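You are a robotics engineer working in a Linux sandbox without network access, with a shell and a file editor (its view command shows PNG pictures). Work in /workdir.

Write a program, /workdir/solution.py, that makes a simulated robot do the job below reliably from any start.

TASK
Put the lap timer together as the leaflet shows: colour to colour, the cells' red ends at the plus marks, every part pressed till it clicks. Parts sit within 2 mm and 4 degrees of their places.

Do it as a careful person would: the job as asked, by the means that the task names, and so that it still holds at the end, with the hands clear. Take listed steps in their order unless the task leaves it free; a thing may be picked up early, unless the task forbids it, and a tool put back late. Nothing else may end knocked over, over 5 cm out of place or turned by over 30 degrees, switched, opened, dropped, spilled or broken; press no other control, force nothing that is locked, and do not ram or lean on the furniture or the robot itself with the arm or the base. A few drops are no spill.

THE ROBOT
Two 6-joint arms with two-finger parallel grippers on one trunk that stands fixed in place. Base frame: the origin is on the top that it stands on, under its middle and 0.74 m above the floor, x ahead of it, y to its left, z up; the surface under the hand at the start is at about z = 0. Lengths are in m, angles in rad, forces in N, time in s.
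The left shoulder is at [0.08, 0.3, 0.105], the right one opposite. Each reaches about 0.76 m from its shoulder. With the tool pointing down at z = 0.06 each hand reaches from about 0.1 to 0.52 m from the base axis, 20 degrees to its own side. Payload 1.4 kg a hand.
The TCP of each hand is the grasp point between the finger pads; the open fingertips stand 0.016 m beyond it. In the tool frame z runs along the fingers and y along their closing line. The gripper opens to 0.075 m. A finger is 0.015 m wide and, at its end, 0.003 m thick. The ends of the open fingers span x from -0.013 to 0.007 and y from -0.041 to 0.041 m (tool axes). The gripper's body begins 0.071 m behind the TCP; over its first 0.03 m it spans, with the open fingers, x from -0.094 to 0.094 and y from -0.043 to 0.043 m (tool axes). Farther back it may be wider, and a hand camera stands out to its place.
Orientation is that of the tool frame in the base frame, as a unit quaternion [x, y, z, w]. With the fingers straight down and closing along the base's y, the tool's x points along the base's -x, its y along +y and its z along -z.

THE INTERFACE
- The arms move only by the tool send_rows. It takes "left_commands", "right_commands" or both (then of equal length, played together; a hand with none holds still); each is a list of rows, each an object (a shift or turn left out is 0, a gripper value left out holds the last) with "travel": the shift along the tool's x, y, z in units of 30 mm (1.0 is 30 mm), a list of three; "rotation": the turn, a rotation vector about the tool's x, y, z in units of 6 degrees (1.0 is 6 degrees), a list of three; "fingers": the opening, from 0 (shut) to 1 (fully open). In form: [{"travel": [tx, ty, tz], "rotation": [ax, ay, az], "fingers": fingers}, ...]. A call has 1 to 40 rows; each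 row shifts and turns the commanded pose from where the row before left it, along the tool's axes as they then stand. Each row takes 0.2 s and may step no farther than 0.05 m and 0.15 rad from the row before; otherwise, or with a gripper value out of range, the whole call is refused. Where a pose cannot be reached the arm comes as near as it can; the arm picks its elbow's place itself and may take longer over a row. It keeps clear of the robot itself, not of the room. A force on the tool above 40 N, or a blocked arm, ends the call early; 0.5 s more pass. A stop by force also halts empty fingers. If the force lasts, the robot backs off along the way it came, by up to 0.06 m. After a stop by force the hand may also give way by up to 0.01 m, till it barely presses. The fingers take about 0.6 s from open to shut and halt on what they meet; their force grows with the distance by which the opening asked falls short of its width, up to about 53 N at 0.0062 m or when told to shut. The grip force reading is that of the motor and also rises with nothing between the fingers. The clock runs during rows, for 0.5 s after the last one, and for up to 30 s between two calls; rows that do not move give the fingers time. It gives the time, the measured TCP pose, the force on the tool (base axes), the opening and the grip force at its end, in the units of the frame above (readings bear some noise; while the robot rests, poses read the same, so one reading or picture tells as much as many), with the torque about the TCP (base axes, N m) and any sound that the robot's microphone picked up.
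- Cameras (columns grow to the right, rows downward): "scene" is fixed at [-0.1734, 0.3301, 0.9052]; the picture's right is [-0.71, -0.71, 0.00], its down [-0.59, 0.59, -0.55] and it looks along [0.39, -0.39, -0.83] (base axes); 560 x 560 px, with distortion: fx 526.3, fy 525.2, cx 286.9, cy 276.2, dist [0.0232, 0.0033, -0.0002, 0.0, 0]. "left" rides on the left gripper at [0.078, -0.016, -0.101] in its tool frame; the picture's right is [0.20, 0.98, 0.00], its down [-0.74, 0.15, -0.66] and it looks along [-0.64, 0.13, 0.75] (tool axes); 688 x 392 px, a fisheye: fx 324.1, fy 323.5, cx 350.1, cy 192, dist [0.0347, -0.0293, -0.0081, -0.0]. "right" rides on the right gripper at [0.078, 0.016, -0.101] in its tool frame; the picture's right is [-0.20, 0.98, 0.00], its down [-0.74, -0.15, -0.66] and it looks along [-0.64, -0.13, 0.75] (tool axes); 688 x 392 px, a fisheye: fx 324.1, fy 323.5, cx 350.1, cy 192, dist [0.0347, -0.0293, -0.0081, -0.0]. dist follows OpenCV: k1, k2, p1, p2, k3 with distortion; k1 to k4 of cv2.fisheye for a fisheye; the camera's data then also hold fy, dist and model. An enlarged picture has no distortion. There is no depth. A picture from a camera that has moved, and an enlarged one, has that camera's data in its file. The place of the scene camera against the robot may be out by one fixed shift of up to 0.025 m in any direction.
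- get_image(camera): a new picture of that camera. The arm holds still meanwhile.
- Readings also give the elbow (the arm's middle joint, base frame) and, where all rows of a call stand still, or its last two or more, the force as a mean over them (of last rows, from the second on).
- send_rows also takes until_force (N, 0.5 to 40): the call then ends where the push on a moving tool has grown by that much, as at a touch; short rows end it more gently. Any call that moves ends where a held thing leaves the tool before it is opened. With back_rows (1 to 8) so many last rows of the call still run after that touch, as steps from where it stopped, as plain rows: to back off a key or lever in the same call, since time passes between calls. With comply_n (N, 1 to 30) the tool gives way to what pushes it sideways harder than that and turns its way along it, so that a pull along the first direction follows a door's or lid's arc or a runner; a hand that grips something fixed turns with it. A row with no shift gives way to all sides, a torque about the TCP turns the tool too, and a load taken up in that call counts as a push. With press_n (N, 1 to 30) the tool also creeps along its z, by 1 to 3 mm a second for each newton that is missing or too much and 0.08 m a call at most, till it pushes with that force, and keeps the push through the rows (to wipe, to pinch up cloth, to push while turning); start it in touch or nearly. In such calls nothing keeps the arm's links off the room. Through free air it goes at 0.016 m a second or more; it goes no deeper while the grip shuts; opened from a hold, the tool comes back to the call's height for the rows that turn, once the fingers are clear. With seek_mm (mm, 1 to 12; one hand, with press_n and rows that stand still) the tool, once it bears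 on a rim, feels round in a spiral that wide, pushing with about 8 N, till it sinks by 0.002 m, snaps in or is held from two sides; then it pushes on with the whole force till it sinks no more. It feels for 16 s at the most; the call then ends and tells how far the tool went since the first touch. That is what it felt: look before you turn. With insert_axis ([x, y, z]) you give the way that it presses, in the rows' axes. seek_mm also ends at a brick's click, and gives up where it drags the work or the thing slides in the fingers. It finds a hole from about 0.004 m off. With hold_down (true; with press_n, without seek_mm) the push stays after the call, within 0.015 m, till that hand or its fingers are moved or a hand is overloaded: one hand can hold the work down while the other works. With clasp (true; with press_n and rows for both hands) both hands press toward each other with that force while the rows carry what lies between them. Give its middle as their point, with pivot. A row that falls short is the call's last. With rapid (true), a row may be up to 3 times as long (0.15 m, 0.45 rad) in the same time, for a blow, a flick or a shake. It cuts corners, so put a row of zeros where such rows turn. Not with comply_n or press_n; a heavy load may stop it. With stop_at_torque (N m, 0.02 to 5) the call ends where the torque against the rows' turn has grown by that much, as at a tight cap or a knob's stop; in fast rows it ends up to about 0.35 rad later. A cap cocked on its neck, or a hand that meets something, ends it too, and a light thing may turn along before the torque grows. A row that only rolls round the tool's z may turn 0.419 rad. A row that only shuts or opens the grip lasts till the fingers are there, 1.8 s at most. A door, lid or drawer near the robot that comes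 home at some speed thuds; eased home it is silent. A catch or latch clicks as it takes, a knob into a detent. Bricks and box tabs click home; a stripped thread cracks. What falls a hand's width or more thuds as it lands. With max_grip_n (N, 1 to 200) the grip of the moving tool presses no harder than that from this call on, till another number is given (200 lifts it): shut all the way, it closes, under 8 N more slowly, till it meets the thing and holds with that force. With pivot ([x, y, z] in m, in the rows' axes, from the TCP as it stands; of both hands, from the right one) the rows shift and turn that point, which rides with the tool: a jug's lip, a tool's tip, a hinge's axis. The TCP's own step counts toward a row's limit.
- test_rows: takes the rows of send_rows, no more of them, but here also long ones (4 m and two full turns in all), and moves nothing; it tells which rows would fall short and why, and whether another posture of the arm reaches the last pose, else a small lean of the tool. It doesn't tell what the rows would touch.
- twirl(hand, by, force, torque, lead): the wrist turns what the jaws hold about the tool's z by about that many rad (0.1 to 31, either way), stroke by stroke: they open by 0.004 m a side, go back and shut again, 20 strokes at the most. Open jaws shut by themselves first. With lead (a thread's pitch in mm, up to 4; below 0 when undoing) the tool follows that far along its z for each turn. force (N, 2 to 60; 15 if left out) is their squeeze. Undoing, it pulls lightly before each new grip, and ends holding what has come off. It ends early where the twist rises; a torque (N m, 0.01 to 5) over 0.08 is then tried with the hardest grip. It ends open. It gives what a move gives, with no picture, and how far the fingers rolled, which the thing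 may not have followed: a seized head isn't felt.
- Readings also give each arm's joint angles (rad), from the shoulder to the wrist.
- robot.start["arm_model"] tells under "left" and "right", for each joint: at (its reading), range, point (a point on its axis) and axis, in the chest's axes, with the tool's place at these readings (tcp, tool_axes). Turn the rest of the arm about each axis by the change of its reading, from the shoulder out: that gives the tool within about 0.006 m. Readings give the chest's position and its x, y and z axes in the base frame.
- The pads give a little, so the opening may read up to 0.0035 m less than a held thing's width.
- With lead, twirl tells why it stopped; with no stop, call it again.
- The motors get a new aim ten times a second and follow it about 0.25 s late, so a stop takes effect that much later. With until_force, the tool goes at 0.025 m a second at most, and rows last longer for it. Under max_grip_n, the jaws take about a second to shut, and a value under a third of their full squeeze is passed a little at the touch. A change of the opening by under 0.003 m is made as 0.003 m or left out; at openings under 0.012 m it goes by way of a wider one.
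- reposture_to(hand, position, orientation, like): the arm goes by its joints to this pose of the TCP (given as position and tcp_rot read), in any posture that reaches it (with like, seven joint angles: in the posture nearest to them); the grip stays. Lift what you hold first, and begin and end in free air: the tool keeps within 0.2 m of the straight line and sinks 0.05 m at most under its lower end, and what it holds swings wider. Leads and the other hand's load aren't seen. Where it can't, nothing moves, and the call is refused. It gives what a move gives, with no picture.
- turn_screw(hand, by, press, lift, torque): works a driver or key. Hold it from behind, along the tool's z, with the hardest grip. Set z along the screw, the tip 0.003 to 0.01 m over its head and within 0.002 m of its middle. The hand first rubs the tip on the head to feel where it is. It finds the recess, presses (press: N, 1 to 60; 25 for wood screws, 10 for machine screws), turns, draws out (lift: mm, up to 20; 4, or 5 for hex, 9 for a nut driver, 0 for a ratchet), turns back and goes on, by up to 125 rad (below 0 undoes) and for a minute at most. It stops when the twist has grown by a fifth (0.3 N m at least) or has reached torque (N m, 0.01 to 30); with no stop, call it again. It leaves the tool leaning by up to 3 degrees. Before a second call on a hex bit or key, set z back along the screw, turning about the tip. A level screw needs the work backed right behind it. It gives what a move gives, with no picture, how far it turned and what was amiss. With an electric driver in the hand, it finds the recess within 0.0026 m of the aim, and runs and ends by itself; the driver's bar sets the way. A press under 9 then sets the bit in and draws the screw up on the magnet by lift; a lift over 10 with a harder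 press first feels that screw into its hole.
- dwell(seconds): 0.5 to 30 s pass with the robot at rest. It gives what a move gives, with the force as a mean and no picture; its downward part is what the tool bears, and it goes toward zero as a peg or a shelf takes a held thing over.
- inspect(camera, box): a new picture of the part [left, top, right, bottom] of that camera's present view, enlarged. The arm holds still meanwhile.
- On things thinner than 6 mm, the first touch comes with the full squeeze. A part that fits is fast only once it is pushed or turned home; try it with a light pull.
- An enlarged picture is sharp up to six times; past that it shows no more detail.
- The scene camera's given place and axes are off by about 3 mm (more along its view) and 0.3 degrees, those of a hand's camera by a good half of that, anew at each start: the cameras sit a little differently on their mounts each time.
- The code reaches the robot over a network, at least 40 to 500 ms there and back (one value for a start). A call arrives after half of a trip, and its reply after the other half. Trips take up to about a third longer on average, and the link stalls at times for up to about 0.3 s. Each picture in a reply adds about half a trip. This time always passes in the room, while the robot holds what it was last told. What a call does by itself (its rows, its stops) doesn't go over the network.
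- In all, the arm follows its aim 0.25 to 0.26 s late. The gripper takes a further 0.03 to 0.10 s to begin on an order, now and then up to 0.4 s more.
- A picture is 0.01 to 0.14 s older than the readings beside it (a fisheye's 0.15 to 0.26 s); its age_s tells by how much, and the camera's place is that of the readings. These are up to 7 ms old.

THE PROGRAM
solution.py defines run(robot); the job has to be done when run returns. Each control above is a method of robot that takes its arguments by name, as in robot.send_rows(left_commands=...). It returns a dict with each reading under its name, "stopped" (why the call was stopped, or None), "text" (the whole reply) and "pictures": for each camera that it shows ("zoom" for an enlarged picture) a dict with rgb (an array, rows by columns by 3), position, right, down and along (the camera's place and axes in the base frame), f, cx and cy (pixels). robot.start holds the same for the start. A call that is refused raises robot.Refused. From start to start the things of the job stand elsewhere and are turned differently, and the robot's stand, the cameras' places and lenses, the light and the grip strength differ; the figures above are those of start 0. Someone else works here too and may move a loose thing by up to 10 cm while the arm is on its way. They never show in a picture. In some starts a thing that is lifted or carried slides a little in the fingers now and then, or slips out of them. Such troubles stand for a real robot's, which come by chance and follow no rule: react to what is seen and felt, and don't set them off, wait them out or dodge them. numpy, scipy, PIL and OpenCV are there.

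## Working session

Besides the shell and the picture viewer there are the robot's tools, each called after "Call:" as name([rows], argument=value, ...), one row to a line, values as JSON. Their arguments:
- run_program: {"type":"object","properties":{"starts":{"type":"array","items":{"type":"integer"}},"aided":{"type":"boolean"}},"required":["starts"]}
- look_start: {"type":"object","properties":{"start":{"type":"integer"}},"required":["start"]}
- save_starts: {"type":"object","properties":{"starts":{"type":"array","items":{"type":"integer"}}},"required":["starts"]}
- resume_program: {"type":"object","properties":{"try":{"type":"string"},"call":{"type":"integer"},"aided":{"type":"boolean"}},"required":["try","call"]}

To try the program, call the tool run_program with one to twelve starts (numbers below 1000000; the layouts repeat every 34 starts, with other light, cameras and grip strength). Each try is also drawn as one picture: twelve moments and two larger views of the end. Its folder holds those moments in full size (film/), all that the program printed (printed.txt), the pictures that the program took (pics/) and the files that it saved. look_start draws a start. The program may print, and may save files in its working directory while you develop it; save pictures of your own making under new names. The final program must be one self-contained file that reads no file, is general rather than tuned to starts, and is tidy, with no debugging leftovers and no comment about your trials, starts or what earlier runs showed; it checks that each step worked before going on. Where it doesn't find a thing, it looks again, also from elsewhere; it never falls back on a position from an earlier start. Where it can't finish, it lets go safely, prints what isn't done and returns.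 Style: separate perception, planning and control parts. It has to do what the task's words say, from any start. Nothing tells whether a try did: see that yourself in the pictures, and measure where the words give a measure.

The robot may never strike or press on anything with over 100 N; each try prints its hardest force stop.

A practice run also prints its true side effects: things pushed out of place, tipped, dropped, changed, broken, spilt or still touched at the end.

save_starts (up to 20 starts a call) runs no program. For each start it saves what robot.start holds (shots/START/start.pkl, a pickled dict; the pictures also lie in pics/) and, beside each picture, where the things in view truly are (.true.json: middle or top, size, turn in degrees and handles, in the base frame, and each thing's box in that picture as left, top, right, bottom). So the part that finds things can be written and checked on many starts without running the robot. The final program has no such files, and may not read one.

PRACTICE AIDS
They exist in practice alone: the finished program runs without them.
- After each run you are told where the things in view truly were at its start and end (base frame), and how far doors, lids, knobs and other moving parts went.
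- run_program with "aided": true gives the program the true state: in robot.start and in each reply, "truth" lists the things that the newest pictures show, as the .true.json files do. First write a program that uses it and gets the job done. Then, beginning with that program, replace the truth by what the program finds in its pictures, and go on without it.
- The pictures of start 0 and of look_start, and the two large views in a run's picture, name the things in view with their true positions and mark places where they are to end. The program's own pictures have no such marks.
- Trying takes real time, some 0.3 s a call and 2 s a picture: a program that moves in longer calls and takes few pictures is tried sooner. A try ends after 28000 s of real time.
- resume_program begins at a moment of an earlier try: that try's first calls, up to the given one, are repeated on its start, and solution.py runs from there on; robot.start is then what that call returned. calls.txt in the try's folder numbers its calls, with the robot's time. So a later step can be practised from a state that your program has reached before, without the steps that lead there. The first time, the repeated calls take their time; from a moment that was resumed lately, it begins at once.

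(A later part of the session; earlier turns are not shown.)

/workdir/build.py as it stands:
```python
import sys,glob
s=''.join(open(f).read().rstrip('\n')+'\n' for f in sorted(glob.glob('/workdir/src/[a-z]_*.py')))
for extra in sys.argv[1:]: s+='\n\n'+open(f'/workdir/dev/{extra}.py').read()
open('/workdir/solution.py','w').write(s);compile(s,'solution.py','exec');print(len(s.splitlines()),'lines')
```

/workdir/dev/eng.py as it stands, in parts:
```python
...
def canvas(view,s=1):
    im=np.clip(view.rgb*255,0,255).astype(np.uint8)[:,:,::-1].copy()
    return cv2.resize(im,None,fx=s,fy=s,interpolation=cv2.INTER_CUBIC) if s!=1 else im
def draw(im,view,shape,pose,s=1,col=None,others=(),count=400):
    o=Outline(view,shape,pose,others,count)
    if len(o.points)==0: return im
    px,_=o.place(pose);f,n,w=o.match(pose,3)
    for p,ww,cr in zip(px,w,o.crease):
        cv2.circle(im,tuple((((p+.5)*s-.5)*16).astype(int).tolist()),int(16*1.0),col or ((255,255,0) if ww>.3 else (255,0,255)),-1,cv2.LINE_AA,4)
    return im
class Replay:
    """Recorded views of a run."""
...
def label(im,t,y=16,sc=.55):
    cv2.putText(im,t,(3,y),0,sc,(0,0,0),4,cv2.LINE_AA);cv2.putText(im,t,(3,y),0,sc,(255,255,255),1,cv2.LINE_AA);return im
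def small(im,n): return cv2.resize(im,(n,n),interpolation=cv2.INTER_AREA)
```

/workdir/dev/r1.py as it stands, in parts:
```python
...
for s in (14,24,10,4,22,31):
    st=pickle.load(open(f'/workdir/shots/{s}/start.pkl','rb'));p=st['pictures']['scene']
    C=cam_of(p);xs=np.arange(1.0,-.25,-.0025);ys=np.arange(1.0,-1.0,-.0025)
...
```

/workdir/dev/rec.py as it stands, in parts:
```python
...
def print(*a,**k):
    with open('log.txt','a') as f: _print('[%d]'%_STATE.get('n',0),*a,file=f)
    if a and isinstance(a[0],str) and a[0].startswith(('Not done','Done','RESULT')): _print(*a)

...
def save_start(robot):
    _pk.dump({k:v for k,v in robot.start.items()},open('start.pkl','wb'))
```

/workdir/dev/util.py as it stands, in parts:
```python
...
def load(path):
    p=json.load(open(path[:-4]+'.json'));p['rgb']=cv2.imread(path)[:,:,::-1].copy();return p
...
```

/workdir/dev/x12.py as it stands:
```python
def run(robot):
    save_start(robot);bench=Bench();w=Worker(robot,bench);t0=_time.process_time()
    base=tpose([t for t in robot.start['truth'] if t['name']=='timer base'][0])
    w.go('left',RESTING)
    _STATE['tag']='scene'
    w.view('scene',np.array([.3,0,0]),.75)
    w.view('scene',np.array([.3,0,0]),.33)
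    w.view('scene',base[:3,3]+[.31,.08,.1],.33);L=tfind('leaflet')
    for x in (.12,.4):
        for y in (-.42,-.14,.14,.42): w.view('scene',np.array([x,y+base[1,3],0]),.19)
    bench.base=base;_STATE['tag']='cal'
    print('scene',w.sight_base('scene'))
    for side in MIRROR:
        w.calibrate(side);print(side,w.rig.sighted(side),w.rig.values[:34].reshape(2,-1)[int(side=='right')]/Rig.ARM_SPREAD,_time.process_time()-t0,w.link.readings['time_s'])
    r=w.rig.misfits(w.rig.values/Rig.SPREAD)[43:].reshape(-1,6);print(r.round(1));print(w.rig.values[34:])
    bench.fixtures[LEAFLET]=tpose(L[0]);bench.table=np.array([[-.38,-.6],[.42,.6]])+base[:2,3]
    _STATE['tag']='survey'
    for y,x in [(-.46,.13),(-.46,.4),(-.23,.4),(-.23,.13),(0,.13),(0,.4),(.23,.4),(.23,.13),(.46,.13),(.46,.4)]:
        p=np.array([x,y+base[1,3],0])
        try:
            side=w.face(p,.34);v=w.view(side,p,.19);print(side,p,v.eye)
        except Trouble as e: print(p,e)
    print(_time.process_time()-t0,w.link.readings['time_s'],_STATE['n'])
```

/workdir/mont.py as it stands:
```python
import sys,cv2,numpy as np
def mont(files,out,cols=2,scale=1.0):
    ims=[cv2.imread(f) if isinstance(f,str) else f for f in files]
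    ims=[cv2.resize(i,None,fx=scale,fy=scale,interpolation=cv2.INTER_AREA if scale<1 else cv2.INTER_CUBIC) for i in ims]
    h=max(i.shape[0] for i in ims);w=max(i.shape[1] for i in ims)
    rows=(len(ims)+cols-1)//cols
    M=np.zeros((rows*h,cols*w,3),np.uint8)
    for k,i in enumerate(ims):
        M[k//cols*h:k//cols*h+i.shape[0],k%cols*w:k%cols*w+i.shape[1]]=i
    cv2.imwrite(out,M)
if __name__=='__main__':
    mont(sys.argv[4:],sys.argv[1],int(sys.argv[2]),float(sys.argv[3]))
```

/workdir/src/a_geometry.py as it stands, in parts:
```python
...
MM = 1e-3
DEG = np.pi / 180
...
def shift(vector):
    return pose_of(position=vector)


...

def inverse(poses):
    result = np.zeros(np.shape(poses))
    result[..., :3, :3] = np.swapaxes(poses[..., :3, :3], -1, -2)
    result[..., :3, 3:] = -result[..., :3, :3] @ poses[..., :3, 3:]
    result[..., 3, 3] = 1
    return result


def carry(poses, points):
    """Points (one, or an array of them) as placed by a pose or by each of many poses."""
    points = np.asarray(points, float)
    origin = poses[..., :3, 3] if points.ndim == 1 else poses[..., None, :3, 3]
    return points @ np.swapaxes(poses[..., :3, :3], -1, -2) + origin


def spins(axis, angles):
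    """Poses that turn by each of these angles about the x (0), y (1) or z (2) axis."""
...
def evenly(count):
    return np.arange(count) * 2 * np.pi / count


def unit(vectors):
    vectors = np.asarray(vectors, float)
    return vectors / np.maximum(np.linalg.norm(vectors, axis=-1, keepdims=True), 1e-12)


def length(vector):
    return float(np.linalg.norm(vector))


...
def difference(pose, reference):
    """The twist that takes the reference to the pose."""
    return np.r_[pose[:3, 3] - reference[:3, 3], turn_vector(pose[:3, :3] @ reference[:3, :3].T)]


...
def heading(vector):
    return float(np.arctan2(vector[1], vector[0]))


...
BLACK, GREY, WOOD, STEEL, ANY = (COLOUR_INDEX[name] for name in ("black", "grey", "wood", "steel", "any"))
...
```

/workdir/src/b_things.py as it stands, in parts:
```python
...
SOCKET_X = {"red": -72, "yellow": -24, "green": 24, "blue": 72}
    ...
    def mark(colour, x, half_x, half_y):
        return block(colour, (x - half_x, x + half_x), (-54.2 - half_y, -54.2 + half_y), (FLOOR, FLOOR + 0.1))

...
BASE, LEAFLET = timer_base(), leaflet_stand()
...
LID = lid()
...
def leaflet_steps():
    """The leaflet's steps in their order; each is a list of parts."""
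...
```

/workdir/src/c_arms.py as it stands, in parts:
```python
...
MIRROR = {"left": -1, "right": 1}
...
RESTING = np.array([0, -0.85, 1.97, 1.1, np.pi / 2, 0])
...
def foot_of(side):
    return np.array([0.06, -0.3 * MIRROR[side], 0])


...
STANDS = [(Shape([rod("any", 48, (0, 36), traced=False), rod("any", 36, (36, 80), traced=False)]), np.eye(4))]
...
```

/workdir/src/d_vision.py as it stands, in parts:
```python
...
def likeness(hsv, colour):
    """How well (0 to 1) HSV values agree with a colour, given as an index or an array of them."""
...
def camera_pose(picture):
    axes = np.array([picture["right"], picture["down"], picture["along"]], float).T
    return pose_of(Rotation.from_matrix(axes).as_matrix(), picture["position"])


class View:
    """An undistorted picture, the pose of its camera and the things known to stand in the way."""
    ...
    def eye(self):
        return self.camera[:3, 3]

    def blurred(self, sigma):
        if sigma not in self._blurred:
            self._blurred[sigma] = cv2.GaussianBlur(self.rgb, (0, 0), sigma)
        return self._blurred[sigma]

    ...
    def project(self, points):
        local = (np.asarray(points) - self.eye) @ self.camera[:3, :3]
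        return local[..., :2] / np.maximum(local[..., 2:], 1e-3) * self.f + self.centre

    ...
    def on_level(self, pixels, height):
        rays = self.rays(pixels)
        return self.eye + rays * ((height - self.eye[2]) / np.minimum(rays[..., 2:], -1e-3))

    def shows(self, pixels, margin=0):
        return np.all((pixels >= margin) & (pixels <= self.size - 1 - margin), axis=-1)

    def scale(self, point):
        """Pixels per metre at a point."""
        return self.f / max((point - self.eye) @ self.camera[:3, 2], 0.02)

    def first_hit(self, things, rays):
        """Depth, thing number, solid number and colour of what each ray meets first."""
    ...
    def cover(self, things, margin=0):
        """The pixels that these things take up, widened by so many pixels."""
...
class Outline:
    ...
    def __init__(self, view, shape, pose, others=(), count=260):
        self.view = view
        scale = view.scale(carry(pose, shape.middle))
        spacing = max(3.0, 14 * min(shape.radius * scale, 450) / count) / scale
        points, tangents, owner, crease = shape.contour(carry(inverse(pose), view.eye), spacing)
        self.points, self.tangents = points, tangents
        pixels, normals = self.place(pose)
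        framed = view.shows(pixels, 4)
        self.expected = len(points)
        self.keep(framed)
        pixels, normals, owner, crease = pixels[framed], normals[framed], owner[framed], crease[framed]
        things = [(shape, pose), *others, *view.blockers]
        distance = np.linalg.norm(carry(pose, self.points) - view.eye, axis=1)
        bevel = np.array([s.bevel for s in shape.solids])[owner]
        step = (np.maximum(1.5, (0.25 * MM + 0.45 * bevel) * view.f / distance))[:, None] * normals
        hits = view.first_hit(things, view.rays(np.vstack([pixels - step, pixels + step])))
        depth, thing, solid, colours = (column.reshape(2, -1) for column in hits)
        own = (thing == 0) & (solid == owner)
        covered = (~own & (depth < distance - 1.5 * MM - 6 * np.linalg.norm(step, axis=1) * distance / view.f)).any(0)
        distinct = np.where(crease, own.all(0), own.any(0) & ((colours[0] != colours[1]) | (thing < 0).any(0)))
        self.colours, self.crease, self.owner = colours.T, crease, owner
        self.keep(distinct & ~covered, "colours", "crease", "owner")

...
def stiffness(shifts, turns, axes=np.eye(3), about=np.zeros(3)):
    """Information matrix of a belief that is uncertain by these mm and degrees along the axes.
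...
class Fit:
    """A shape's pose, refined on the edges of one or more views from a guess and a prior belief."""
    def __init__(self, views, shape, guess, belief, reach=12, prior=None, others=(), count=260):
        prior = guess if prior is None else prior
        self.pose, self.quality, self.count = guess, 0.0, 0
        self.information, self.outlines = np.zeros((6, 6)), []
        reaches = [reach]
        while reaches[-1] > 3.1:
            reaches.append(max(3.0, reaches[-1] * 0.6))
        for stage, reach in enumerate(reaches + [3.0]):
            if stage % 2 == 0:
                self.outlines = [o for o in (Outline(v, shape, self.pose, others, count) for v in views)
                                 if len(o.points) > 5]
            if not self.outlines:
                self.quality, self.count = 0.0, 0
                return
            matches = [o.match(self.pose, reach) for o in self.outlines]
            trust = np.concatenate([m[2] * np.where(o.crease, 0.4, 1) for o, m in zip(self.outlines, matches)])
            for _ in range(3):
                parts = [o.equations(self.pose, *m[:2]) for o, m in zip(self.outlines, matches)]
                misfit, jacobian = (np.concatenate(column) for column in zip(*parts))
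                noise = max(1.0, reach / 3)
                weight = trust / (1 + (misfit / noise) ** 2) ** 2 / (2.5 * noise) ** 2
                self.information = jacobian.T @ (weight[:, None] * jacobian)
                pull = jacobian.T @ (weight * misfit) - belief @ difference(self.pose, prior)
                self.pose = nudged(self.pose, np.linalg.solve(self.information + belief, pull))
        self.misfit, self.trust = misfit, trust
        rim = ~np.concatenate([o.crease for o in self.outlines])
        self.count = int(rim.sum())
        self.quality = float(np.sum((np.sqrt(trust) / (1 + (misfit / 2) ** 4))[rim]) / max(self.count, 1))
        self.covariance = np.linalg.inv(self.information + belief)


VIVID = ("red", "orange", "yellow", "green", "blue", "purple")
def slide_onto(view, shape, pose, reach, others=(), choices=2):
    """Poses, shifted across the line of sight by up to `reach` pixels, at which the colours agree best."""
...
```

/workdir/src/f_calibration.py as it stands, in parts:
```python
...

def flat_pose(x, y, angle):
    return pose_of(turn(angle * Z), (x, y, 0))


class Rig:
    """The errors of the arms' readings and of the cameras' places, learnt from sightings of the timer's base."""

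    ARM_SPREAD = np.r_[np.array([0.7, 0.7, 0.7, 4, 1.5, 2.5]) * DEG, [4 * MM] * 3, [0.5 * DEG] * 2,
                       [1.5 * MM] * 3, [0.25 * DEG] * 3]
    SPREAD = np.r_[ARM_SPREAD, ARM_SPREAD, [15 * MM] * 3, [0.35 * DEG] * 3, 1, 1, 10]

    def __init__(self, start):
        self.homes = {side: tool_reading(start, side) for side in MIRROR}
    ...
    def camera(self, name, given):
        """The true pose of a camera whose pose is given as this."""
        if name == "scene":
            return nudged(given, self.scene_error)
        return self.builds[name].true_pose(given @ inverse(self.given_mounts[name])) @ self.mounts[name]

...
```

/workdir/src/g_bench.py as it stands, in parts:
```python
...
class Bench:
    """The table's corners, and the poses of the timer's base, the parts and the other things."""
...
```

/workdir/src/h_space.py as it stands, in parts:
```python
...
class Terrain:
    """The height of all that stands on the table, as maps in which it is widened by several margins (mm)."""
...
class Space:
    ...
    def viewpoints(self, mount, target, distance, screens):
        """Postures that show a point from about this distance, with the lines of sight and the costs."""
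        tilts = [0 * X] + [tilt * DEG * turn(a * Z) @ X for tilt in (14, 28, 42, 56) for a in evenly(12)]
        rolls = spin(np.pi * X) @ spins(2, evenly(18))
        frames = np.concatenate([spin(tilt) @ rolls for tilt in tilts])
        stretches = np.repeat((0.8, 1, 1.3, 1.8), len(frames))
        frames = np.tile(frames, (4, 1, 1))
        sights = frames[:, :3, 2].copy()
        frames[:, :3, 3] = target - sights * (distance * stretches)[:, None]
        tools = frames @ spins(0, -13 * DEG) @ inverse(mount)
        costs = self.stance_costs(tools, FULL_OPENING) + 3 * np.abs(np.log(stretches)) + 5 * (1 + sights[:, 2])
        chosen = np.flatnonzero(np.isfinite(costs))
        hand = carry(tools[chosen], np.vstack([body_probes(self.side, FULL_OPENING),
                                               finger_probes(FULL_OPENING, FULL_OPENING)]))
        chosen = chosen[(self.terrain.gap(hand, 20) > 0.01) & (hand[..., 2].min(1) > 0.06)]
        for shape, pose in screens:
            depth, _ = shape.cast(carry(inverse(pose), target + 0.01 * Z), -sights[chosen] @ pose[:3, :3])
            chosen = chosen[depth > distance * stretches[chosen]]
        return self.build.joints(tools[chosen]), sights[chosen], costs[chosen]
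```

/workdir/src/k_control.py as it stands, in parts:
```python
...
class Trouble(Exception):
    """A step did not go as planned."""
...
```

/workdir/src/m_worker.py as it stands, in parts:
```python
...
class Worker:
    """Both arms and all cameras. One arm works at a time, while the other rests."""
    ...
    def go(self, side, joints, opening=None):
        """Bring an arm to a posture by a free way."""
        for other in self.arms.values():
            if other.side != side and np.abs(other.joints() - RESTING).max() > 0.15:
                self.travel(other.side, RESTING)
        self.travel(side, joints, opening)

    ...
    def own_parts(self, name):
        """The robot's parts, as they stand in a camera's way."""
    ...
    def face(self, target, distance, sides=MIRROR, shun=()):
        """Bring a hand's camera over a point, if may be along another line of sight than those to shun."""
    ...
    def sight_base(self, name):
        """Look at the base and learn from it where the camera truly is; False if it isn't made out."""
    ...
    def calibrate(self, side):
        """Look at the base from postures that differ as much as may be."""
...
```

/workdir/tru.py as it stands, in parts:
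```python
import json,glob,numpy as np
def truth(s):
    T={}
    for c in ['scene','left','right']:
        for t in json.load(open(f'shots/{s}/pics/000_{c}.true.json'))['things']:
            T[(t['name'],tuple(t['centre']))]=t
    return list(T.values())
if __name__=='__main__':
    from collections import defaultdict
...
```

View /workdir/v/a.png

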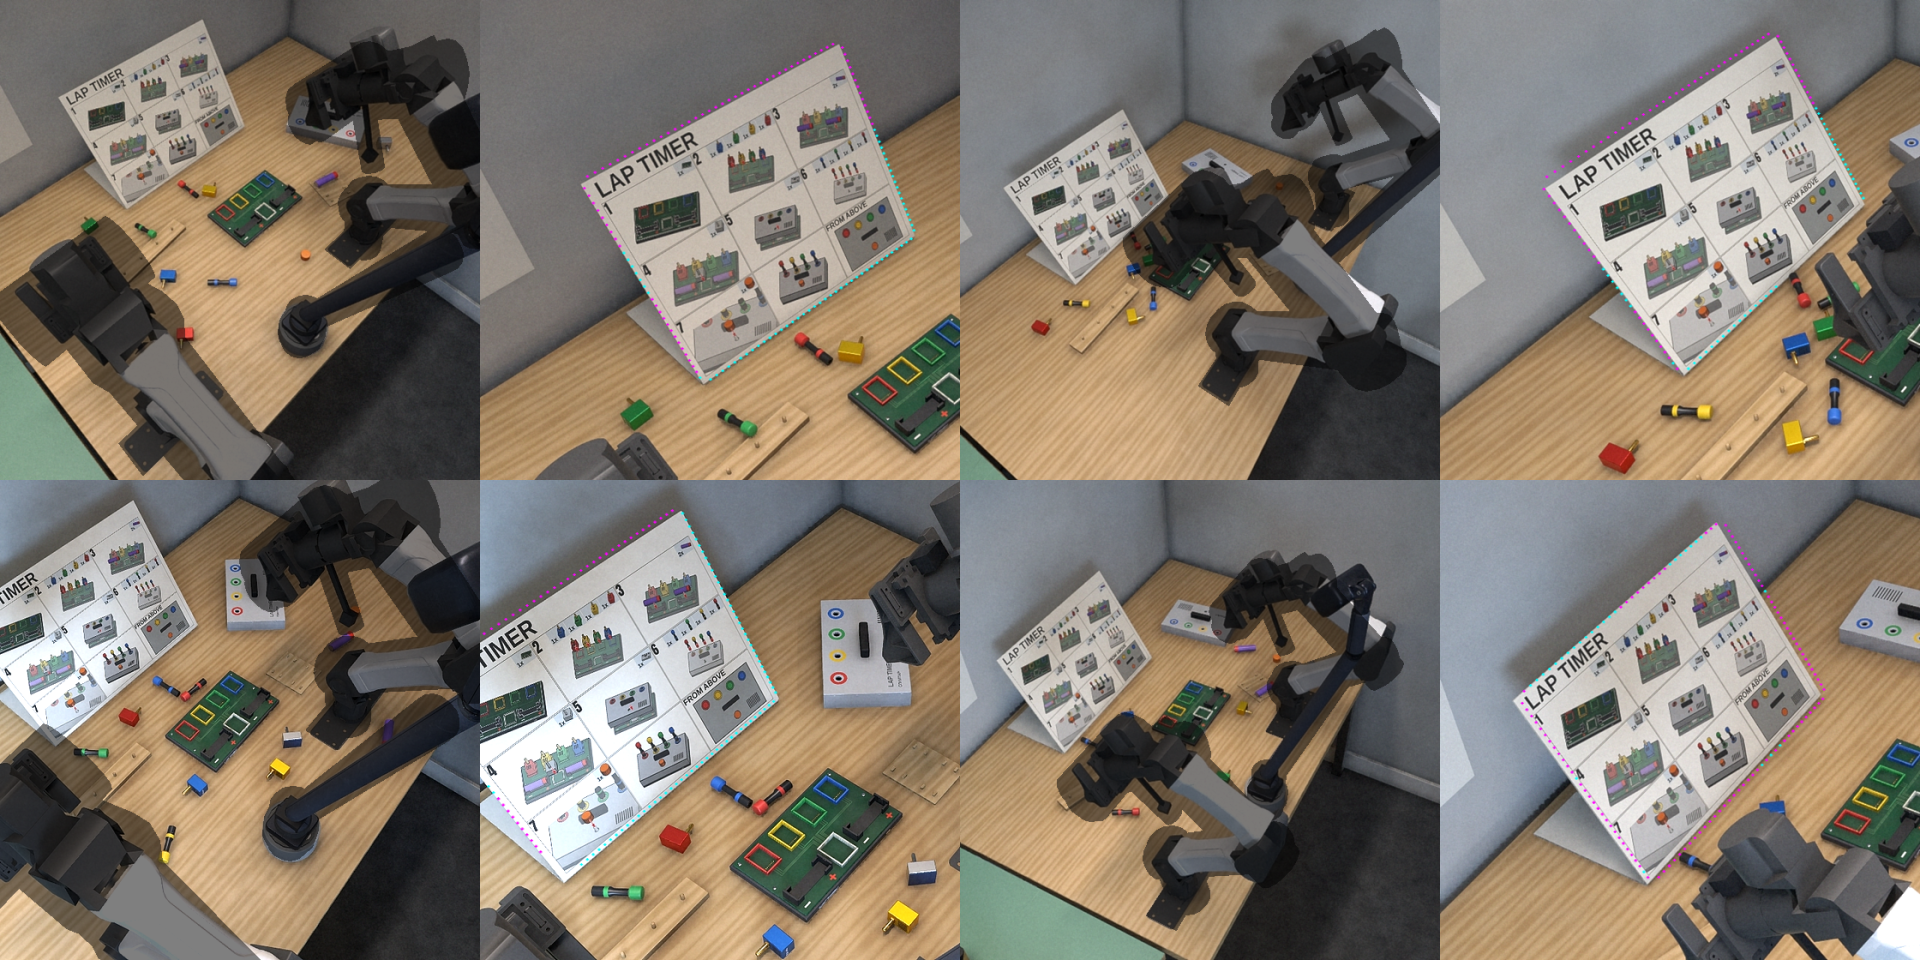

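```bash
cd /workdir; cat > src/e_finding.py <<'EOF'


# ======================================================================================
# Perception: finding things in pictures
# ======================================================================================

def blobs(view, colour, hidden):
    """Middles (pixels) and areas (square mm) of the patches of one colour, the largest first."""
    _, _, boxes, middles = cv2.connectedComponentsWithStats(((view.mask(colour) > 0.6) & ~hidden).astype(np.uint8))
    spots = view.on_level(middles[1:], 0.015)
    areas = boxes[1:, 4] * ((spots - view.eye) @ view.camera[:3, 2] / view.f / MM) ** 2
    return [(middles[1 + i], areas[i]) for i in np.argsort(-areas) if boxes[1 + i, 4] > 8]


def find_marked(view, shape, others):
    """The base or the lid, known by its row of four coloured marks; a Fit or None."""
    marks = {s.colour: s.points.mean(0) for s in shape.solids if s.colour in SOCKET_X and s.points[0, 1] > 0}
    hidden = view.cover([*others, *view.blockers])
    seen = {colour: np.reshape([view.on_level(pixel, mark[2]) for pixel, area in blobs(view, colour, hidden)
                                if 40 < area < 1600][:12], (-1, 3)) for colour, mark in marks.items()}
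    guesses = []
    for a, b in itertools.combinations(marks, 2):
        for p, q in itertools.product(seen[a], seen[b]):
            if abs(length(q - p) / length(marks[b] - marks[a]) - 1) < 0.2:
                pose = flat_pose(0, 0, heading(q - p))
                pose[:3, 3] = (p + q) / 2 - carry(pose, (marks[a] + marks[b]) / 2)
                misses = [np.linalg.norm(seen[c] - carry(pose, marks[c]), axis=1).min(initial=1) for c in marks]
                guesses.append((np.exp(-(np.array(misses) / 0.012) ** 2).sum(), pose))
    guesses.sort(key=lambda guess: -guess[0])
    tried = []
    for _, pose in guesses:
        if len(tried) < 5 and all(length(difference(pose, other) * [1, 1, 1, 0, 0, 0.1]) > 0.008 for other in tried):
            tried.append(pose)
            fit = Fit([view], shape, pose, stiffness(15, 5), 0.012 * view.scale(pose[:3, 3]), others=others, count=600)
            if fit.quality > 0.6 and fit.count > 120 and agreement(view, shape, fit.pose, others)[0] > 0.6:
                return fit
    return None


def agreement(view, shape, pose, others):
    """How well the picture has a shape's colours where it shows, the area of that (square mm), and its share."""
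    pixels = view.project(carry(pose, shape.points))
    low, high = np.clip([pixels.min(0), pixels.max(0)], -view.size, 2 * view.size)
    grid = np.stack(np.meshgrid(*np.linspace(low, high, 44).T), -1).reshape(-1, 2)
    rays = view.rays(grid)
    whole = np.isfinite(view.first_hit([(shape, pose)], rays)[0])
    grid, rays = grid[whole & view.shows(grid)], rays[whole & view.shows(grid)]
    _, thing, _, colours = view.first_hit([(shape, pose), *others, *view.blockers], rays)
    telling = (thing == 0) & (colours != ANY)
    columns, rows = grid[telling].round().astype(int).T
    likes = likeness(view.hsv()[rows, columns], colours[telling])
    area = np.prod((high - low) / 43) / (view.scale(carry(pose, shape.middle)) * MM) ** 2
    return likes.sum() / max(len(likes), 1), area * len(likes), np.sum(thing == 0) / max(whole.sum(), 1)


def find_leaflet(views, others):
    """The leaflet, known by its pale sheet with wood before and beside its foot; a pose or None."""
    along = np.linspace(-200, 200, 17)
    sheet = [(x, -96.5 + 0.5 * s, 2 + 0.866 * s) for s in (12, 45) for x in along]
    sheet += [(x, -96.5 + 0.5 * s, 2 + 0.866 * s) for x in (-200, 200) for s in (25, 70, 100, 130)]
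    around = [(x, -110, 0) for x in along] + [(x, y, 0) for x in (-225, 225) for y in (-110, -95, -80, -65)]
    grid = itertools.product(np.arange(0.4, 0.9, 0.01), np.arange(-0.5, 0.5, 0.012), np.arange(-114, -65, 6) * DEG)
    x, y, angle = np.array(list(grid)).T
    poses = spins(2, angle)
    poses[:, 0, 3], poses[:, 1, 3] = x, y
    scores = np.zeros(len(poses))
    for view in views:
        free = ~view.cover([*others, *view.blockers])
        wood = view.mask("wood")
        for points, mask in ((sheet, np.minimum(view.mask("white"), 1 - wood)), (around, wood)):
            pixels = view.project(carry(poses, np.array(points) * MM))
            columns, rows = np.moveaxis(np.clip(pixels, 0, view.size - 1).astype(int), -1, 0)
            scores += np.mean(view.shows(pixels) * ((mask - 0.6) * free)[rows, columns], axis=1)
    fit = Fit(views, LEAFLET, poses[scores.argmax()], stiffness((20, 20, 3), (1, 1, 5)), 20, others=others)
    return fit.pose if fit.quality > 0.25 and fit.count > 100 else None


def poses_by_colour(view, kind, pixel, hidden):
    """Poses in which a part that lies near this pixel would show its colours as they are there, the best first."""
    shape, inner, outer = kind.shape, 21, 42
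    cell = shape.radius * view.scale(view.on_level(pixel, 0.01)) / 18
    warp = np.column_stack([np.eye(2) * cell, pixel - outer * cell])

    def patch(image):
        return cv2.warpAffine(image, warp, (2 * outer + 1,) * 2, flags=cv2.INTER_LINEAR | cv2.WARP_INVERSE_MAP)

    hsv = cv2.cvtColor(patch(view.blurred(max(1.0, round(cell / 2.5)))), cv2.COLOR_RGB2HSV)
    free = patch((~hidden).astype(np.float32))
    maps = {colour: (likeness(hsv, colour) - 0.45) * free
            for colour in {GREY if colour == STEEL else colour for colour in shape.colours} - {ANY}}
    rays = view.rays(pixel + cell * (np.indices((2 * inner + 1,) * 2)[::-1].reshape(2, -1).T - inner))
    found = []
    for rest in kind.rests:
        for pose in spins(2, evenly(1 if kind.round and abs(rest[2, 2]) > 0.9 else 24)) @ rest:
            height = carry(pose, shape.middle)[2]
            pose[:2, 3] += view.on_level(pixel, height)[:2]
            colours = view.first_hit([(shape, pose)], rays)[3].reshape(2 * inner + 1, -1)
            score = sum(cv2.matchTemplate(fitting, (colours == colour).astype(np.float32), cv2.TM_CCORR)
                        for colour, fitting in maps.items())
            _, best, _, spot = cv2.minMaxLoc(score)
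            moved = view.on_level(pixel + cell * (np.array(spot) + inner - outer), height) - view.on_level(pixel, height)
            found.append((best, shift(moved) @ pose))
    return [pose for best, pose in sorted(found, key=lambda entry: -entry[0]) if best > 0]


class Sighting:
    """A part fitted to a view, with measures of how well it accounts for what is seen."""

    def __init__(self, view, kind, guess, others, belief=None, reach=0.005):
        middle = guess[:3, :3] @ kind.shape.middle
        belief = stiffness((12, 12, 3), (4, 4, 15), about=middle) if belief is None else belief
        scale = view.scale(guess[:3, 3] + middle)
        self.kind, self.view = kind, view
        self.fit = Fit([view], kind.shape, guess, belief, max(5.0, reach * scale), others=others)
        self.pose = self.fit.pose
        self.fill, area, self.share = agreement(view, kind.shape, self.pose, others)
        self.merit = (self.fill - 0.45) * area + 6 * (self.fit.quality - 0.45) * self.fit.extent / MM
        self.good = self.fit.quality > 0.58 and self.fill > 0.68 and self.share > 0.4 and self.fit.count > 15


def recognise(view, kinds, pixel, others, hidden):
    """Which of these kinds of part lies at a pixel, and how: the best Sighting, or None."""
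    sightings = [Sighting(view, kind, guess, others) for kind in kinds
                 for guess in poses_by_colour(view, kind, pixel, hidden)[:6]]
    best = max(sightings, key=lambda sighting: sighting.merit, default=None)
    return best if best and best.good else None


def find_parts(view, kinds, others, wanted):
    """Sightings of all parts of these kinds that show where `wanted` (a test on points) holds."""
    found, others = [], list(others)
    hidden = view.cover(others + view.blockers)
    claimed = view.cover(others + view.blockers, 0.003 * view.scale(view.on_level(view.size / 2, 0)))
    patches = [(area, colour, pixel) for colour in {key for kind in kinds for key in kind.keys}
               for pixel, area in blobs(view, colour, claimed)
               if 50 < area < 3000 and wanted(view.on_level(pixel, 0.012))]
    for _, colour, pixel in sorted(patches, key=lambda patch: (patch[1] not in VIVID, -patch[0]))[:24]:
        if not view.cover([(s.kind.shape, s.pose) for s in found], 2)[tuple(pixel[::-1].astype(int))]:
            sighting = recognise(view, [kind for kind in kinds if colour in kind.keys], pixel, others, hidden)
            if sighting:
                found.append(sighting)
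                others.append((sighting.kind.shape, sighting.pose))
    return found
EOF
python - <<'EOF'
s=open('/workdir/src/d_vision.py').read()
s=s.replace("        self.expected = len(points)\n","")
s=s.replace("        self.points, self.tangents = points, tangents\n","        self.points, self.tangents, self.spacing = points, tangents, spacing\n")
s=s.replace("self.pose, self.quality, self.count = guess, 0.0, 0","self.pose, self.quality, self.count, self.extent = guess, 0.0, 0, 0.0")
s=s.replace('''                self.quality, self.count = 0.0, 0
''','')
s=s.replace('''        self.count = int(rim.sum())
''','''        self.count = int(rim.sum())
        self.extent = sum(o.spacing * np.sum(~o.crease) for o in self.outlines)
''')
open('/workdir/src/d_vision.py','w').write(s)
s=open('/workdir/src/f_calibration.py').read()
a=s.index('def flat_pose');b=s.index('class Rig');fp=s[a:b];s=s[:a]+s[b:]
open('/workdir/src/f_calibration.py','w').write(s)
s=open('/workdir/src/a_geometry.py').read()
s=s.replace('def inverse(poses)',fp+'def inverse(poses)')
open('/workdir/src/a_geometry.py','w').write(s)
EOF
cd dev; cat > t5.py <<'EOF'
from eng import *
ims=[]
LF={0:(.622,-.149,-90),7:(.609,.147,-90),11:(.564,-.081,-92),14:(.616,-.102,-91)}
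for s in LF:
    R=Replay(f'013_start{s}')
    V=[R.view(i,True) for i in range(len(R.recs))]
    t=time.time();P=find_leaflet(V[:1],[]);print(s,'leaflet',None if P is None else (P[:3,3],heading(P[:3,0])/DEG),LF[s],time.time()-t)
    for i in (0,1,12,13):
        t=time.time();f=find_marked(V[i],BASE,[]);print('  base',i,f and (f.pose[:3,3],round(f.quality,2),f.count,agreement(V[i],BASE,f.pose,[])[0]),round(time.time()-t,1))
    for i in range(3,11):
        f=find_marked(V[i],LID.shape,[(LEAFLET,P),(BASE,R.recs[-1]['base'])])
        if f: print('  lid',i,(f.pose[:3,3],heading(f.pose[:3,0])/DEG,round(f.quality,2),f.count))
    if s in(11,7):
      for i,r in enumerate(R.recs[:24]):
        if r['tag']=='cal':
            v=V[i];G=slide_onto(v,BASE,r['base'],.15*v.f);print('%.2f'%max(Fit([v],BASE,g,stiffness(30,8),reach=24,count=700).quality for g in G),end=' ')
      print()
EOF
python t5.py
```

```text
0 leaflet None (0.622, -0.149, -90) 1.0715253353118896
  base 0 (array([ 0.303, -0.172, -0.003]), 0.61, 307, np.float32(0.80408394)) 0.3
  base 1 (array([ 0.301, -0.17 ,  0.   ]), 0.73, 569, np.float32(0.83722466)) 0.3
  base 12 (array([ 0.301, -0.17 ,  0.   ]), 0.77, 754, np.float32(0.79205245)) 0.4
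  base 13 (array([ 0.301, -0.17 ,  0.   ]), 0.76, 678, np.float32(0.8072947)) 0.5Traceback (most recent call last):
  File "/workdir/dev/t5.py", line 11, in <module>
    f=find_marked(V[i],LID.shape,[(LEAFLET,P),(BASE,R.recs[-1]['base'])])
  File "/workdir/src/e_finding.py", line 18, in find_marked
    hidden = view.cover([*others, *view.blockers])
  File "/workdir/src/d_vision.py", line 103, in cover
    points = carry(pose, solid.points)
  File "/workdir/src/a_geometry.py", line 58, in carry
    origin = poses[..., :3, 3] if points.ndim == 1 else poses[..., None, :3, 3]
                                                        ~~~~~^^^^^^^^^^^^^^^^^^
TypeError: 'NoneType' object is not subscriptable
```

```bash
cd /workdir; python - <<'EOF'
s=open('/workdir/src/e_finding.py').read()
s=s.replace('''    return fit.pose if fit.quality > 0.25 and fit.count > 100 else None
''','''    return fit.pose if scores.max() > 0.3 else None
''')
open('/workdir/src/e_finding.py','w').write(s)
EOF
cd dev; cat > t6.py <<'EOF'
from eng import *
from tru import truth
os.chdir('/workdir')
import re
src=open('/workdir/src/e_finding.py').read().replace("    return fit.pose if scores.max() > 0.3 else None","    return fit,scores.max(),poses[scores.argmax()]");exec(src)
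ims=[]
for s in range(34):
    st=pickle.load(open(f'shots/{s}/start.pkl','rb'))
    class R: start=st
    w=Worker(R,Bench());p=st['pictures']['scene'];v=View(p,camera_pose(p),[],w.own_parts('scene'))
    T={t['name']:t for t in truth(s)}
    f,sc,g=find_leaflet([v],[]);fb=find_marked(v,BASE,[])
    L=T.get('leaflet');b=np.array(T['timer base']['centre'][:2])
    print(s,'%.2f q %.2f'%(sc,f.quality),(g[:2,3]-b).round(3),(f.pose[:2,3]-b).round(3),round(heading(f.pose[:3,0])/DEG),L and ((L['centre'][:2]-b).round(3),L['yaw']),fb and ((fb.pose[:2,3]-b).round(3),round(fb.quality,2)))
    im=canvas(v);draw(im,v,LEAFLET,f.pose,col=(0,0,255));ims.append(label(small(im,280),str(s)))
mont(ims,'/workdir/v/a.png',7)
EOF
python t6.py
```

```text
0 0.59 q 0.61 [0.32 0.03] [0.317 0.023] -90 None None
1 0.65 q 0.76 [0.32  0.056] [0.315 0.051] -90 (array([0.309, 0.04 ]), -90.0) None
2 0.52 q 0.17 [0.3   0.118] [0.301 0.118] -78 (array([0.309, 0.04 ]), -90.0) None
3 0.62 q 0.53 [0.31  0.078] [0.318 0.076] -90 (array([0.311, 0.036]), -90.0) (array([ 0.007, -0.006]), 0.63)
4 0.50 q 0.30 [ 0.52  -0.558] [ 0.524 -0.562] -94 (array([0.309, 0.04 ]), -90.0) None
5 0.69 q 0.75 [0.31  0.078] [0.315 0.061] -92 None (array([0.014, 0.002]), 0.65)Traceback (most recent call last):
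  File "/workdir/dev/t6.py", line 13, in <module>
    L=T.get('leaflet');b=np.array(T['timer base']['centre'][:2])
                                  ~^^^^^^^^^^^^^^
KeyError: 'timer base'
```

View /workdir/v/a.png

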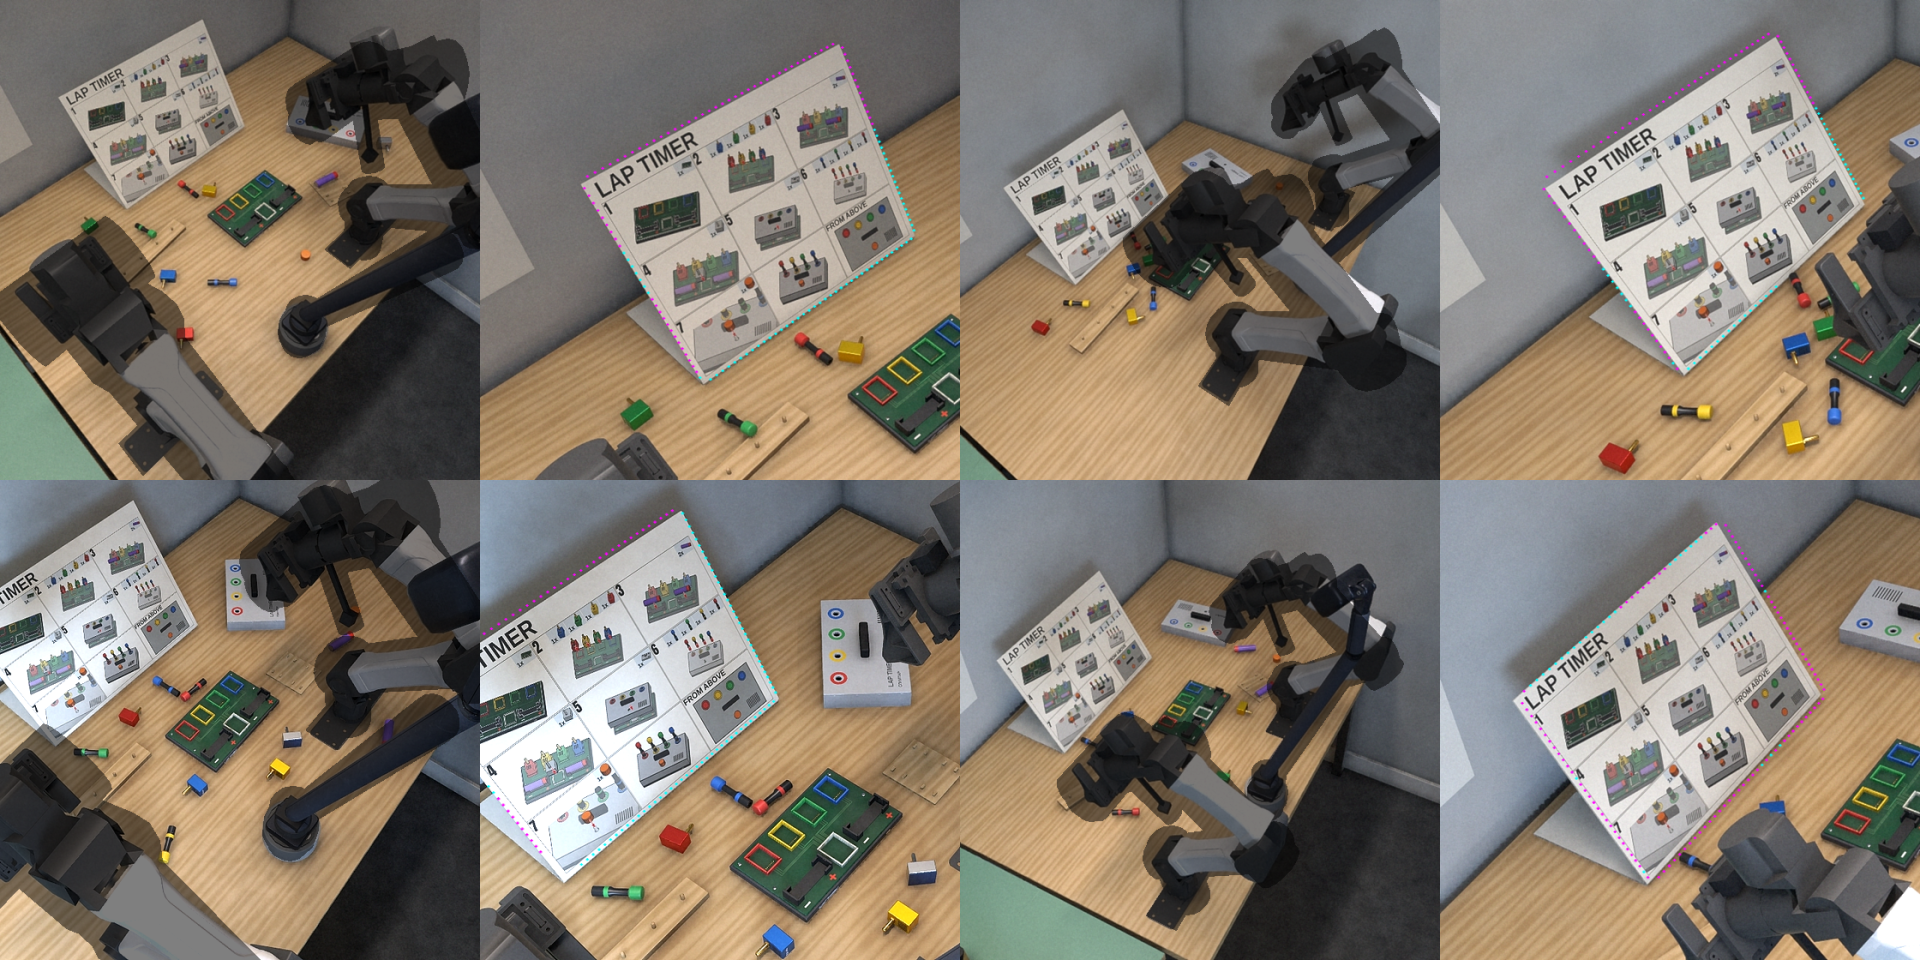

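```bash
cd /workdir; python - <<'EOF'
s=open('/workdir/src/e_finding.py').read()
a=s.index('def find_leaflet');b=s.index('def poses_by_colour')
s=s[:a]+'''def find_leaflet(views, others):
    """The leaflet, known by its pale printed sheet with wood before its foot; a pose or None."""
    def on_sheet(xs, heights):
        return [(x, -96.5 + 0.5 * s, 2 + 0.866 * s) for x in xs for s in heights]

    along = np.linspace(-195, 195, 9)
    probes = (on_sheet(along, (15, 70, 140, 210, 270)), on_sheet((-235, 235), (40, 100, 160, 220, 280)),
              [(x, -112, 0) for x in np.linspace(-220, 220, 14)])
    grid = itertools.product(np.arange(0.4, 0.9, 0.012), np.arange(-0.5, 0.5, 0.015), np.arange(-114, -65, 6) * DEG)
    x, y, angle = np.array(list(grid)).T
    poses = spins(2, angle)
    poses[:, 0, 3], poses[:, 1, 3] = x, y
    scores = np.zeros(len(poses))
    for view in views:
        free, wood = ~view.cover([*others, *view.blockers]), view.mask("wood")
        pale = np.minimum(view.mask("white"), 1 - wood)
        grain = np.abs(view.blurred(0.8) - view.blurred(2.4)).mean(2) * cv2.erode(1 - wood, np.ones((5, 5))) * free
        printed = np.minimum(cv2.GaussianBlur(pale, (0, 0), 2), cv2.GaussianBlur(grain, (0, 0), 8) / 0.01)
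        for points, mask in zip(probes, (2 * (printed - 0.5), 0.5 * (0.5 - printed), wood - 0.6)):
            pixels = view.project(carry(poses, np.array(points) * MM))
            scores += view.sample(mask * free, pixels).mean(1)
    fit = Fit(views, LEAFLET, poses[scores.argmax()], stiffness((20, 20, 3), (1, 1, 5)), 20, others=others)
    return fit.pose if scores.max() > 0.5 and fit.quality > 0.25 else None


'''+s[b:]
s=s.replace('''    columns, rows = grid[telling].round().astype(int).T
    likes = likeness(view.hsv()[rows, columns], colours[telling])
''','''    likes = likeness(view.sample(view.hsv(), grid[telling]), colours[telling])
''')
s=s.replace('''        if not view.cover([(s.kind.shape, s.pose) for s in found], 2)[tuple(pixel[::-1].astype(int))]:''','''        if not view.sample(view.cover([(s.kind.shape, s.pose) for s in found], 2), pixel):''')
open('/workdir/src/e_finding.py','w').write(s)
s=open('/workdir/src/d_vision.py').read()
s=s.replace('''    def scale(self, point):
        """Pixels per metre at a point."""
        return self.f / max((point - self.eye) @ self.camera[:3, 2], 0.02)
''','''    def sample(self, image, pixels):
        """An image's values at pixels; naught outside the picture."""
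        columns, rows = np.moveaxis(np.clip(pixels + 0.5, 0, self.size - 1).astype(int), -1, 0)
        return (image[rows, columns].T * self.shows(pixels).T).T

    def scale(self, points):
        """Pixels per metre at points."""
        return self.f / np.maximum((points - self.eye) @ self.camera[:3, 2], 0.02)
''')
open('/workdir/src/d_vision.py','w').write(s)
s=open('/workdir/src/h_space.py').read()
s=s.replace("spins(0, -13 * DEG)","spins(0, -18 * DEG)")
open('/workdir/src/h_space.py','w').write(s)
EOF
cat > src/g_bench.py <<'EOF'


# ======================================================================================
# What is known of the work table
# ======================================================================================

class Bench:
    """The table's corners, what has been seen of it, and the poses of the base, the parts and the other things."""

    SPOTS = np.stack(np.meshgrid(np.arange(-0.3, 1, 0.01), np.arange(-1, 1, 0.01), 0, indexing="ij"), -1)[:, :, 0]

    def __init__(self):
        self.steps = leaflet_steps()
        self.parts = [part for step in self.steps for part in step]
        self.table = np.array([[-0.05, -0.42], [0.49, 0.42]])  # at first just the room that the hands start in
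        self.wood = np.zeros(self.SPOTS.shape[:2], bool)
        self.seen = np.zeros(self.SPOTS.shape[:2], bool)
        self.base = None
        self.fixtures = {}

    def things(self, *left_out):
        """Shapes and poses of all that stands on the table, but for the parts or shapes named."""
        things = [(part.kind.shape, part.pose) for part in self.parts
                  if part.pose is not None and part.state != "held" and part not in left_out]
        return things + [(shape, pose) for shape, pose in [(BASE, self.base), *self.fixtures.items()]
                         if pose is not None and shape not in left_out]

    def on_table(self, points, margin=0.0):
        return np.all((points[..., :2] > self.table[0] + margin) & (points[..., :2] < self.table[1] - margin), -1)

    def measure_table(self, view):
        """Widen the table to the wood that a view shows."""
        self.wood |= view.sample((view.mask("wood") > 0.5) & ~view.cover(view.blockers), view.project(self.SPOTS))
        solid = cv2.morphologyEx(self.wood.astype(np.uint8), cv2.MORPH_OPEN, np.ones((5, 5)))
        count, labels, boxes, _ = cv2.connectedComponentsWithStats(cv2.dilate(solid, np.ones((3, 3))))
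        if count > 1:
            spots = self.SPOTS[(labels == 1 + boxes[1:, 4].argmax()) & (solid > 0), :2]
            for axis in (0, 1):
                lines, counts = np.unique(spots[:, axis], return_counts=True)
                self.table[:, axis] = np.sort([*self.table[:, axis], *lines[counts >= min(12, counts.max())]])[[0, -1]]

    def note_seen(self, view):
        """Mark the spots that a view shows sharply, and well away from whatever is in its way."""
        clear = ~view.cover(view.blockers + list(self.fixtures.items())[:1], 0.04 * view.f)
        pixels = view.project(self.SPOTS)
        self.seen |= view.sample(clear, pixels) & view.shows(pixels, 40) & (view.scale(self.SPOTS) > 1 / MM)

    def least_seen(self, terrain, tried):
        """The point around which most of the open table within reach is still unseen, or None."""
        reach = np.min([np.linalg.norm(self.SPOTS - foot_of(side), axis=-1) for side in MIRROR], axis=0)
        unseen = ~self.seen & self.on_table(self.SPOTS, 0.03) & (reach < 0.6) & (terrain.height(self.SPOTS, 20) < MM)
        gain = cv2.GaussianBlur(unseen.astype(np.float32), (0, 0), 8) * unseen
        for point in tried:
            gain *= 1 - 0.9 * np.exp(-np.sum((self.SPOTS - point) ** 2, -1) / 0.07 ** 2)
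        return self.SPOTS.reshape(-1, 3)[gain.argmax()] if gain.max() > 0.02 else None
EOF
cat > src/n_survey.py <<'EOF'


class Survey:
    """Finds the things on the table, and keeps the bench's record of them up to date."""

    MIDDLE = np.array([0.3, 0, 0])

    def __init__(self, worker):
        self.worker, self.bench = worker, worker.bench

    def begin(self):
        worker, bench = self.worker, self.bench
        worker.go("left", RESTING)
        name = self.find_base()
        for side in sorted(MIRROR, key=lambda side: side != name):
            worker.calibrate(side)
        self.find_leaflet()
        worker.go("left", RESTING)
        worker.sight_base("scene")
        self.sweep()

    def overviews(self, point, radius):
        """Wide pictures of the surroundings of a point: by the scene camera, then by the hands from several sides."""
        yield "scene", self.worker.view("scene", point, radius)
        sights = []
        for side in [*MIRROR] * 3:
            try:
                self.worker.face(point, 0.38, [side], sights)
            except Trouble:
                continue
            view = self.worker.view(side, point, radius)
            sights.append(unit(point - view.eye))
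            yield side, view

    def find_base(self):
        for name, view in self.overviews(self.MIDDLE, 0.36):
            fit = find_marked(view, BASE, [])
            if fit:
                self.bench.base = flat_pose(*fit.pose[:2, 3], heading(fit.pose[:3, 0]))
                return name
        raise Trouble("the timer's base is nowhere to be seen")

    def find_leaflet(self):
        views = []
        for _, view in self.overviews(self.MIDDLE + 0.12 * X, 0.75):
            views.append(view)
            pose = find_leaflet(views, self.bench.things()) if len(views) > 2 else None
            if pose is not None:
                self.bench.fixtures[LEAFLET] = pose
                break
        for view in views:
            self.bench.measure_table(view)

    def sweep(self):
        """Look the table over with the hands' cameras."""
        bench, tried, sights = self.bench, [], []
        while len(tried) < 24:
            point = bench.least_seen(Terrain(bench.things() + STANDS, bench.table), tried)
            if point is None:
                break
            shun = [sight for sight, other in zip(sights, tried) if length(other - point) < 0.1]
            tried.append(point)
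            sights.append(0 * Z)
            try:
                view = self.worker.view(self.worker.face(point, 0.32, shun=shun), point, 0.19)
            except Trouble:
                continue
            sights[-1] = unit(point - view.eye)
            self.take_in(view)

    def take_in(self, view):
        self.bench.measure_table(view)
        self.bench.note_seen(view)
EOF
cat > dev/x13.py <<'EOF'
def run(robot):
    save_start(robot);bench=Bench();w=Worker(robot,bench);s=Survey(w);t0=_time.process_time()
    for n in ('find_base','find_leaflet','sweep'):
        def wrap(f,n=n):
            def g(*a,**k):
                _STATE['tag']=n;r=f(*a,**k);_STATE['tag']='cal';print(n,r,'cpu %.0f'%(_time.process_time()-t0),w.link.readings['time_s']);return r
            return g
        setattr(s,n,wrap(getattr(s,n)))
    s.begin()
    print('RESULT',bench.table.ravel(),bench.base[:2,3],[p[:2,3] for p in bench.fixtures.values()])
EOF
python build.py x_common x13; cd dev; cat > t6.py <<'EOF'
from eng import *
LF={0:(.622,-.149,-90),7:(.609,.147,-90),11:(.564,-.081,-92),14:(.616,-.102,-91)}
for s in LF:
    R=Replay(f'013_start{s}');v=R.view(0,True);t=time.time();P=find_leaflet([v],[]);print(s,'leaflet',None if P is None else (P[:3,3],heading(P[:3,0])/DEG),LF[s],time.time()-t)
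    b=Bench();b.base=R.recs[-1]['base'];b.measure_table(v);print(b.table-b.base[:2,3]);b.note_seen(R.view(13));print(b.seen.sum(),b.least_seen(Terrain(b.things()+STANDS,b.table),[]))
EOF
python t6.py
```

```text
1599 lines
0 leaflet (array([ 0.622, -0.147,  0.   ]), -89.92371511724444) (0.622, -0.149, -90) 0.7563917636871338
[[-0.371 -0.6  ]
 [ 0.429  0.59 ]]
729 [0.38 0.18 0.  ]
7 leaflet (array([0.608, 0.149, 0.   ]), -88.91807793521296) (0.609, 0.147, -90) 0.5031967163085938
[[-0.37  -0.551]
 [ 0.42   0.599]]
683 [0.36 0.47 0.  ]
11 leaflet (array([ 0.561, -0.08 , -0.   ]), -91.98460093695535) (0.564, -0.081, -92) 0.4995748996734619
[[-0.376 -0.603]
 [ 0.424  0.537]]
708 [ 0.39 -0.47  0.  ]
14 leaflet (array([ 0.622, -0.096,  0.   ]), -90.80995742507972) (0.616, -0.102, -91) 0.53190016746521
[[-0.356 -0.594]
 [ 0.434  0.586]]
755 [0.38 0.17 0.  ]
```

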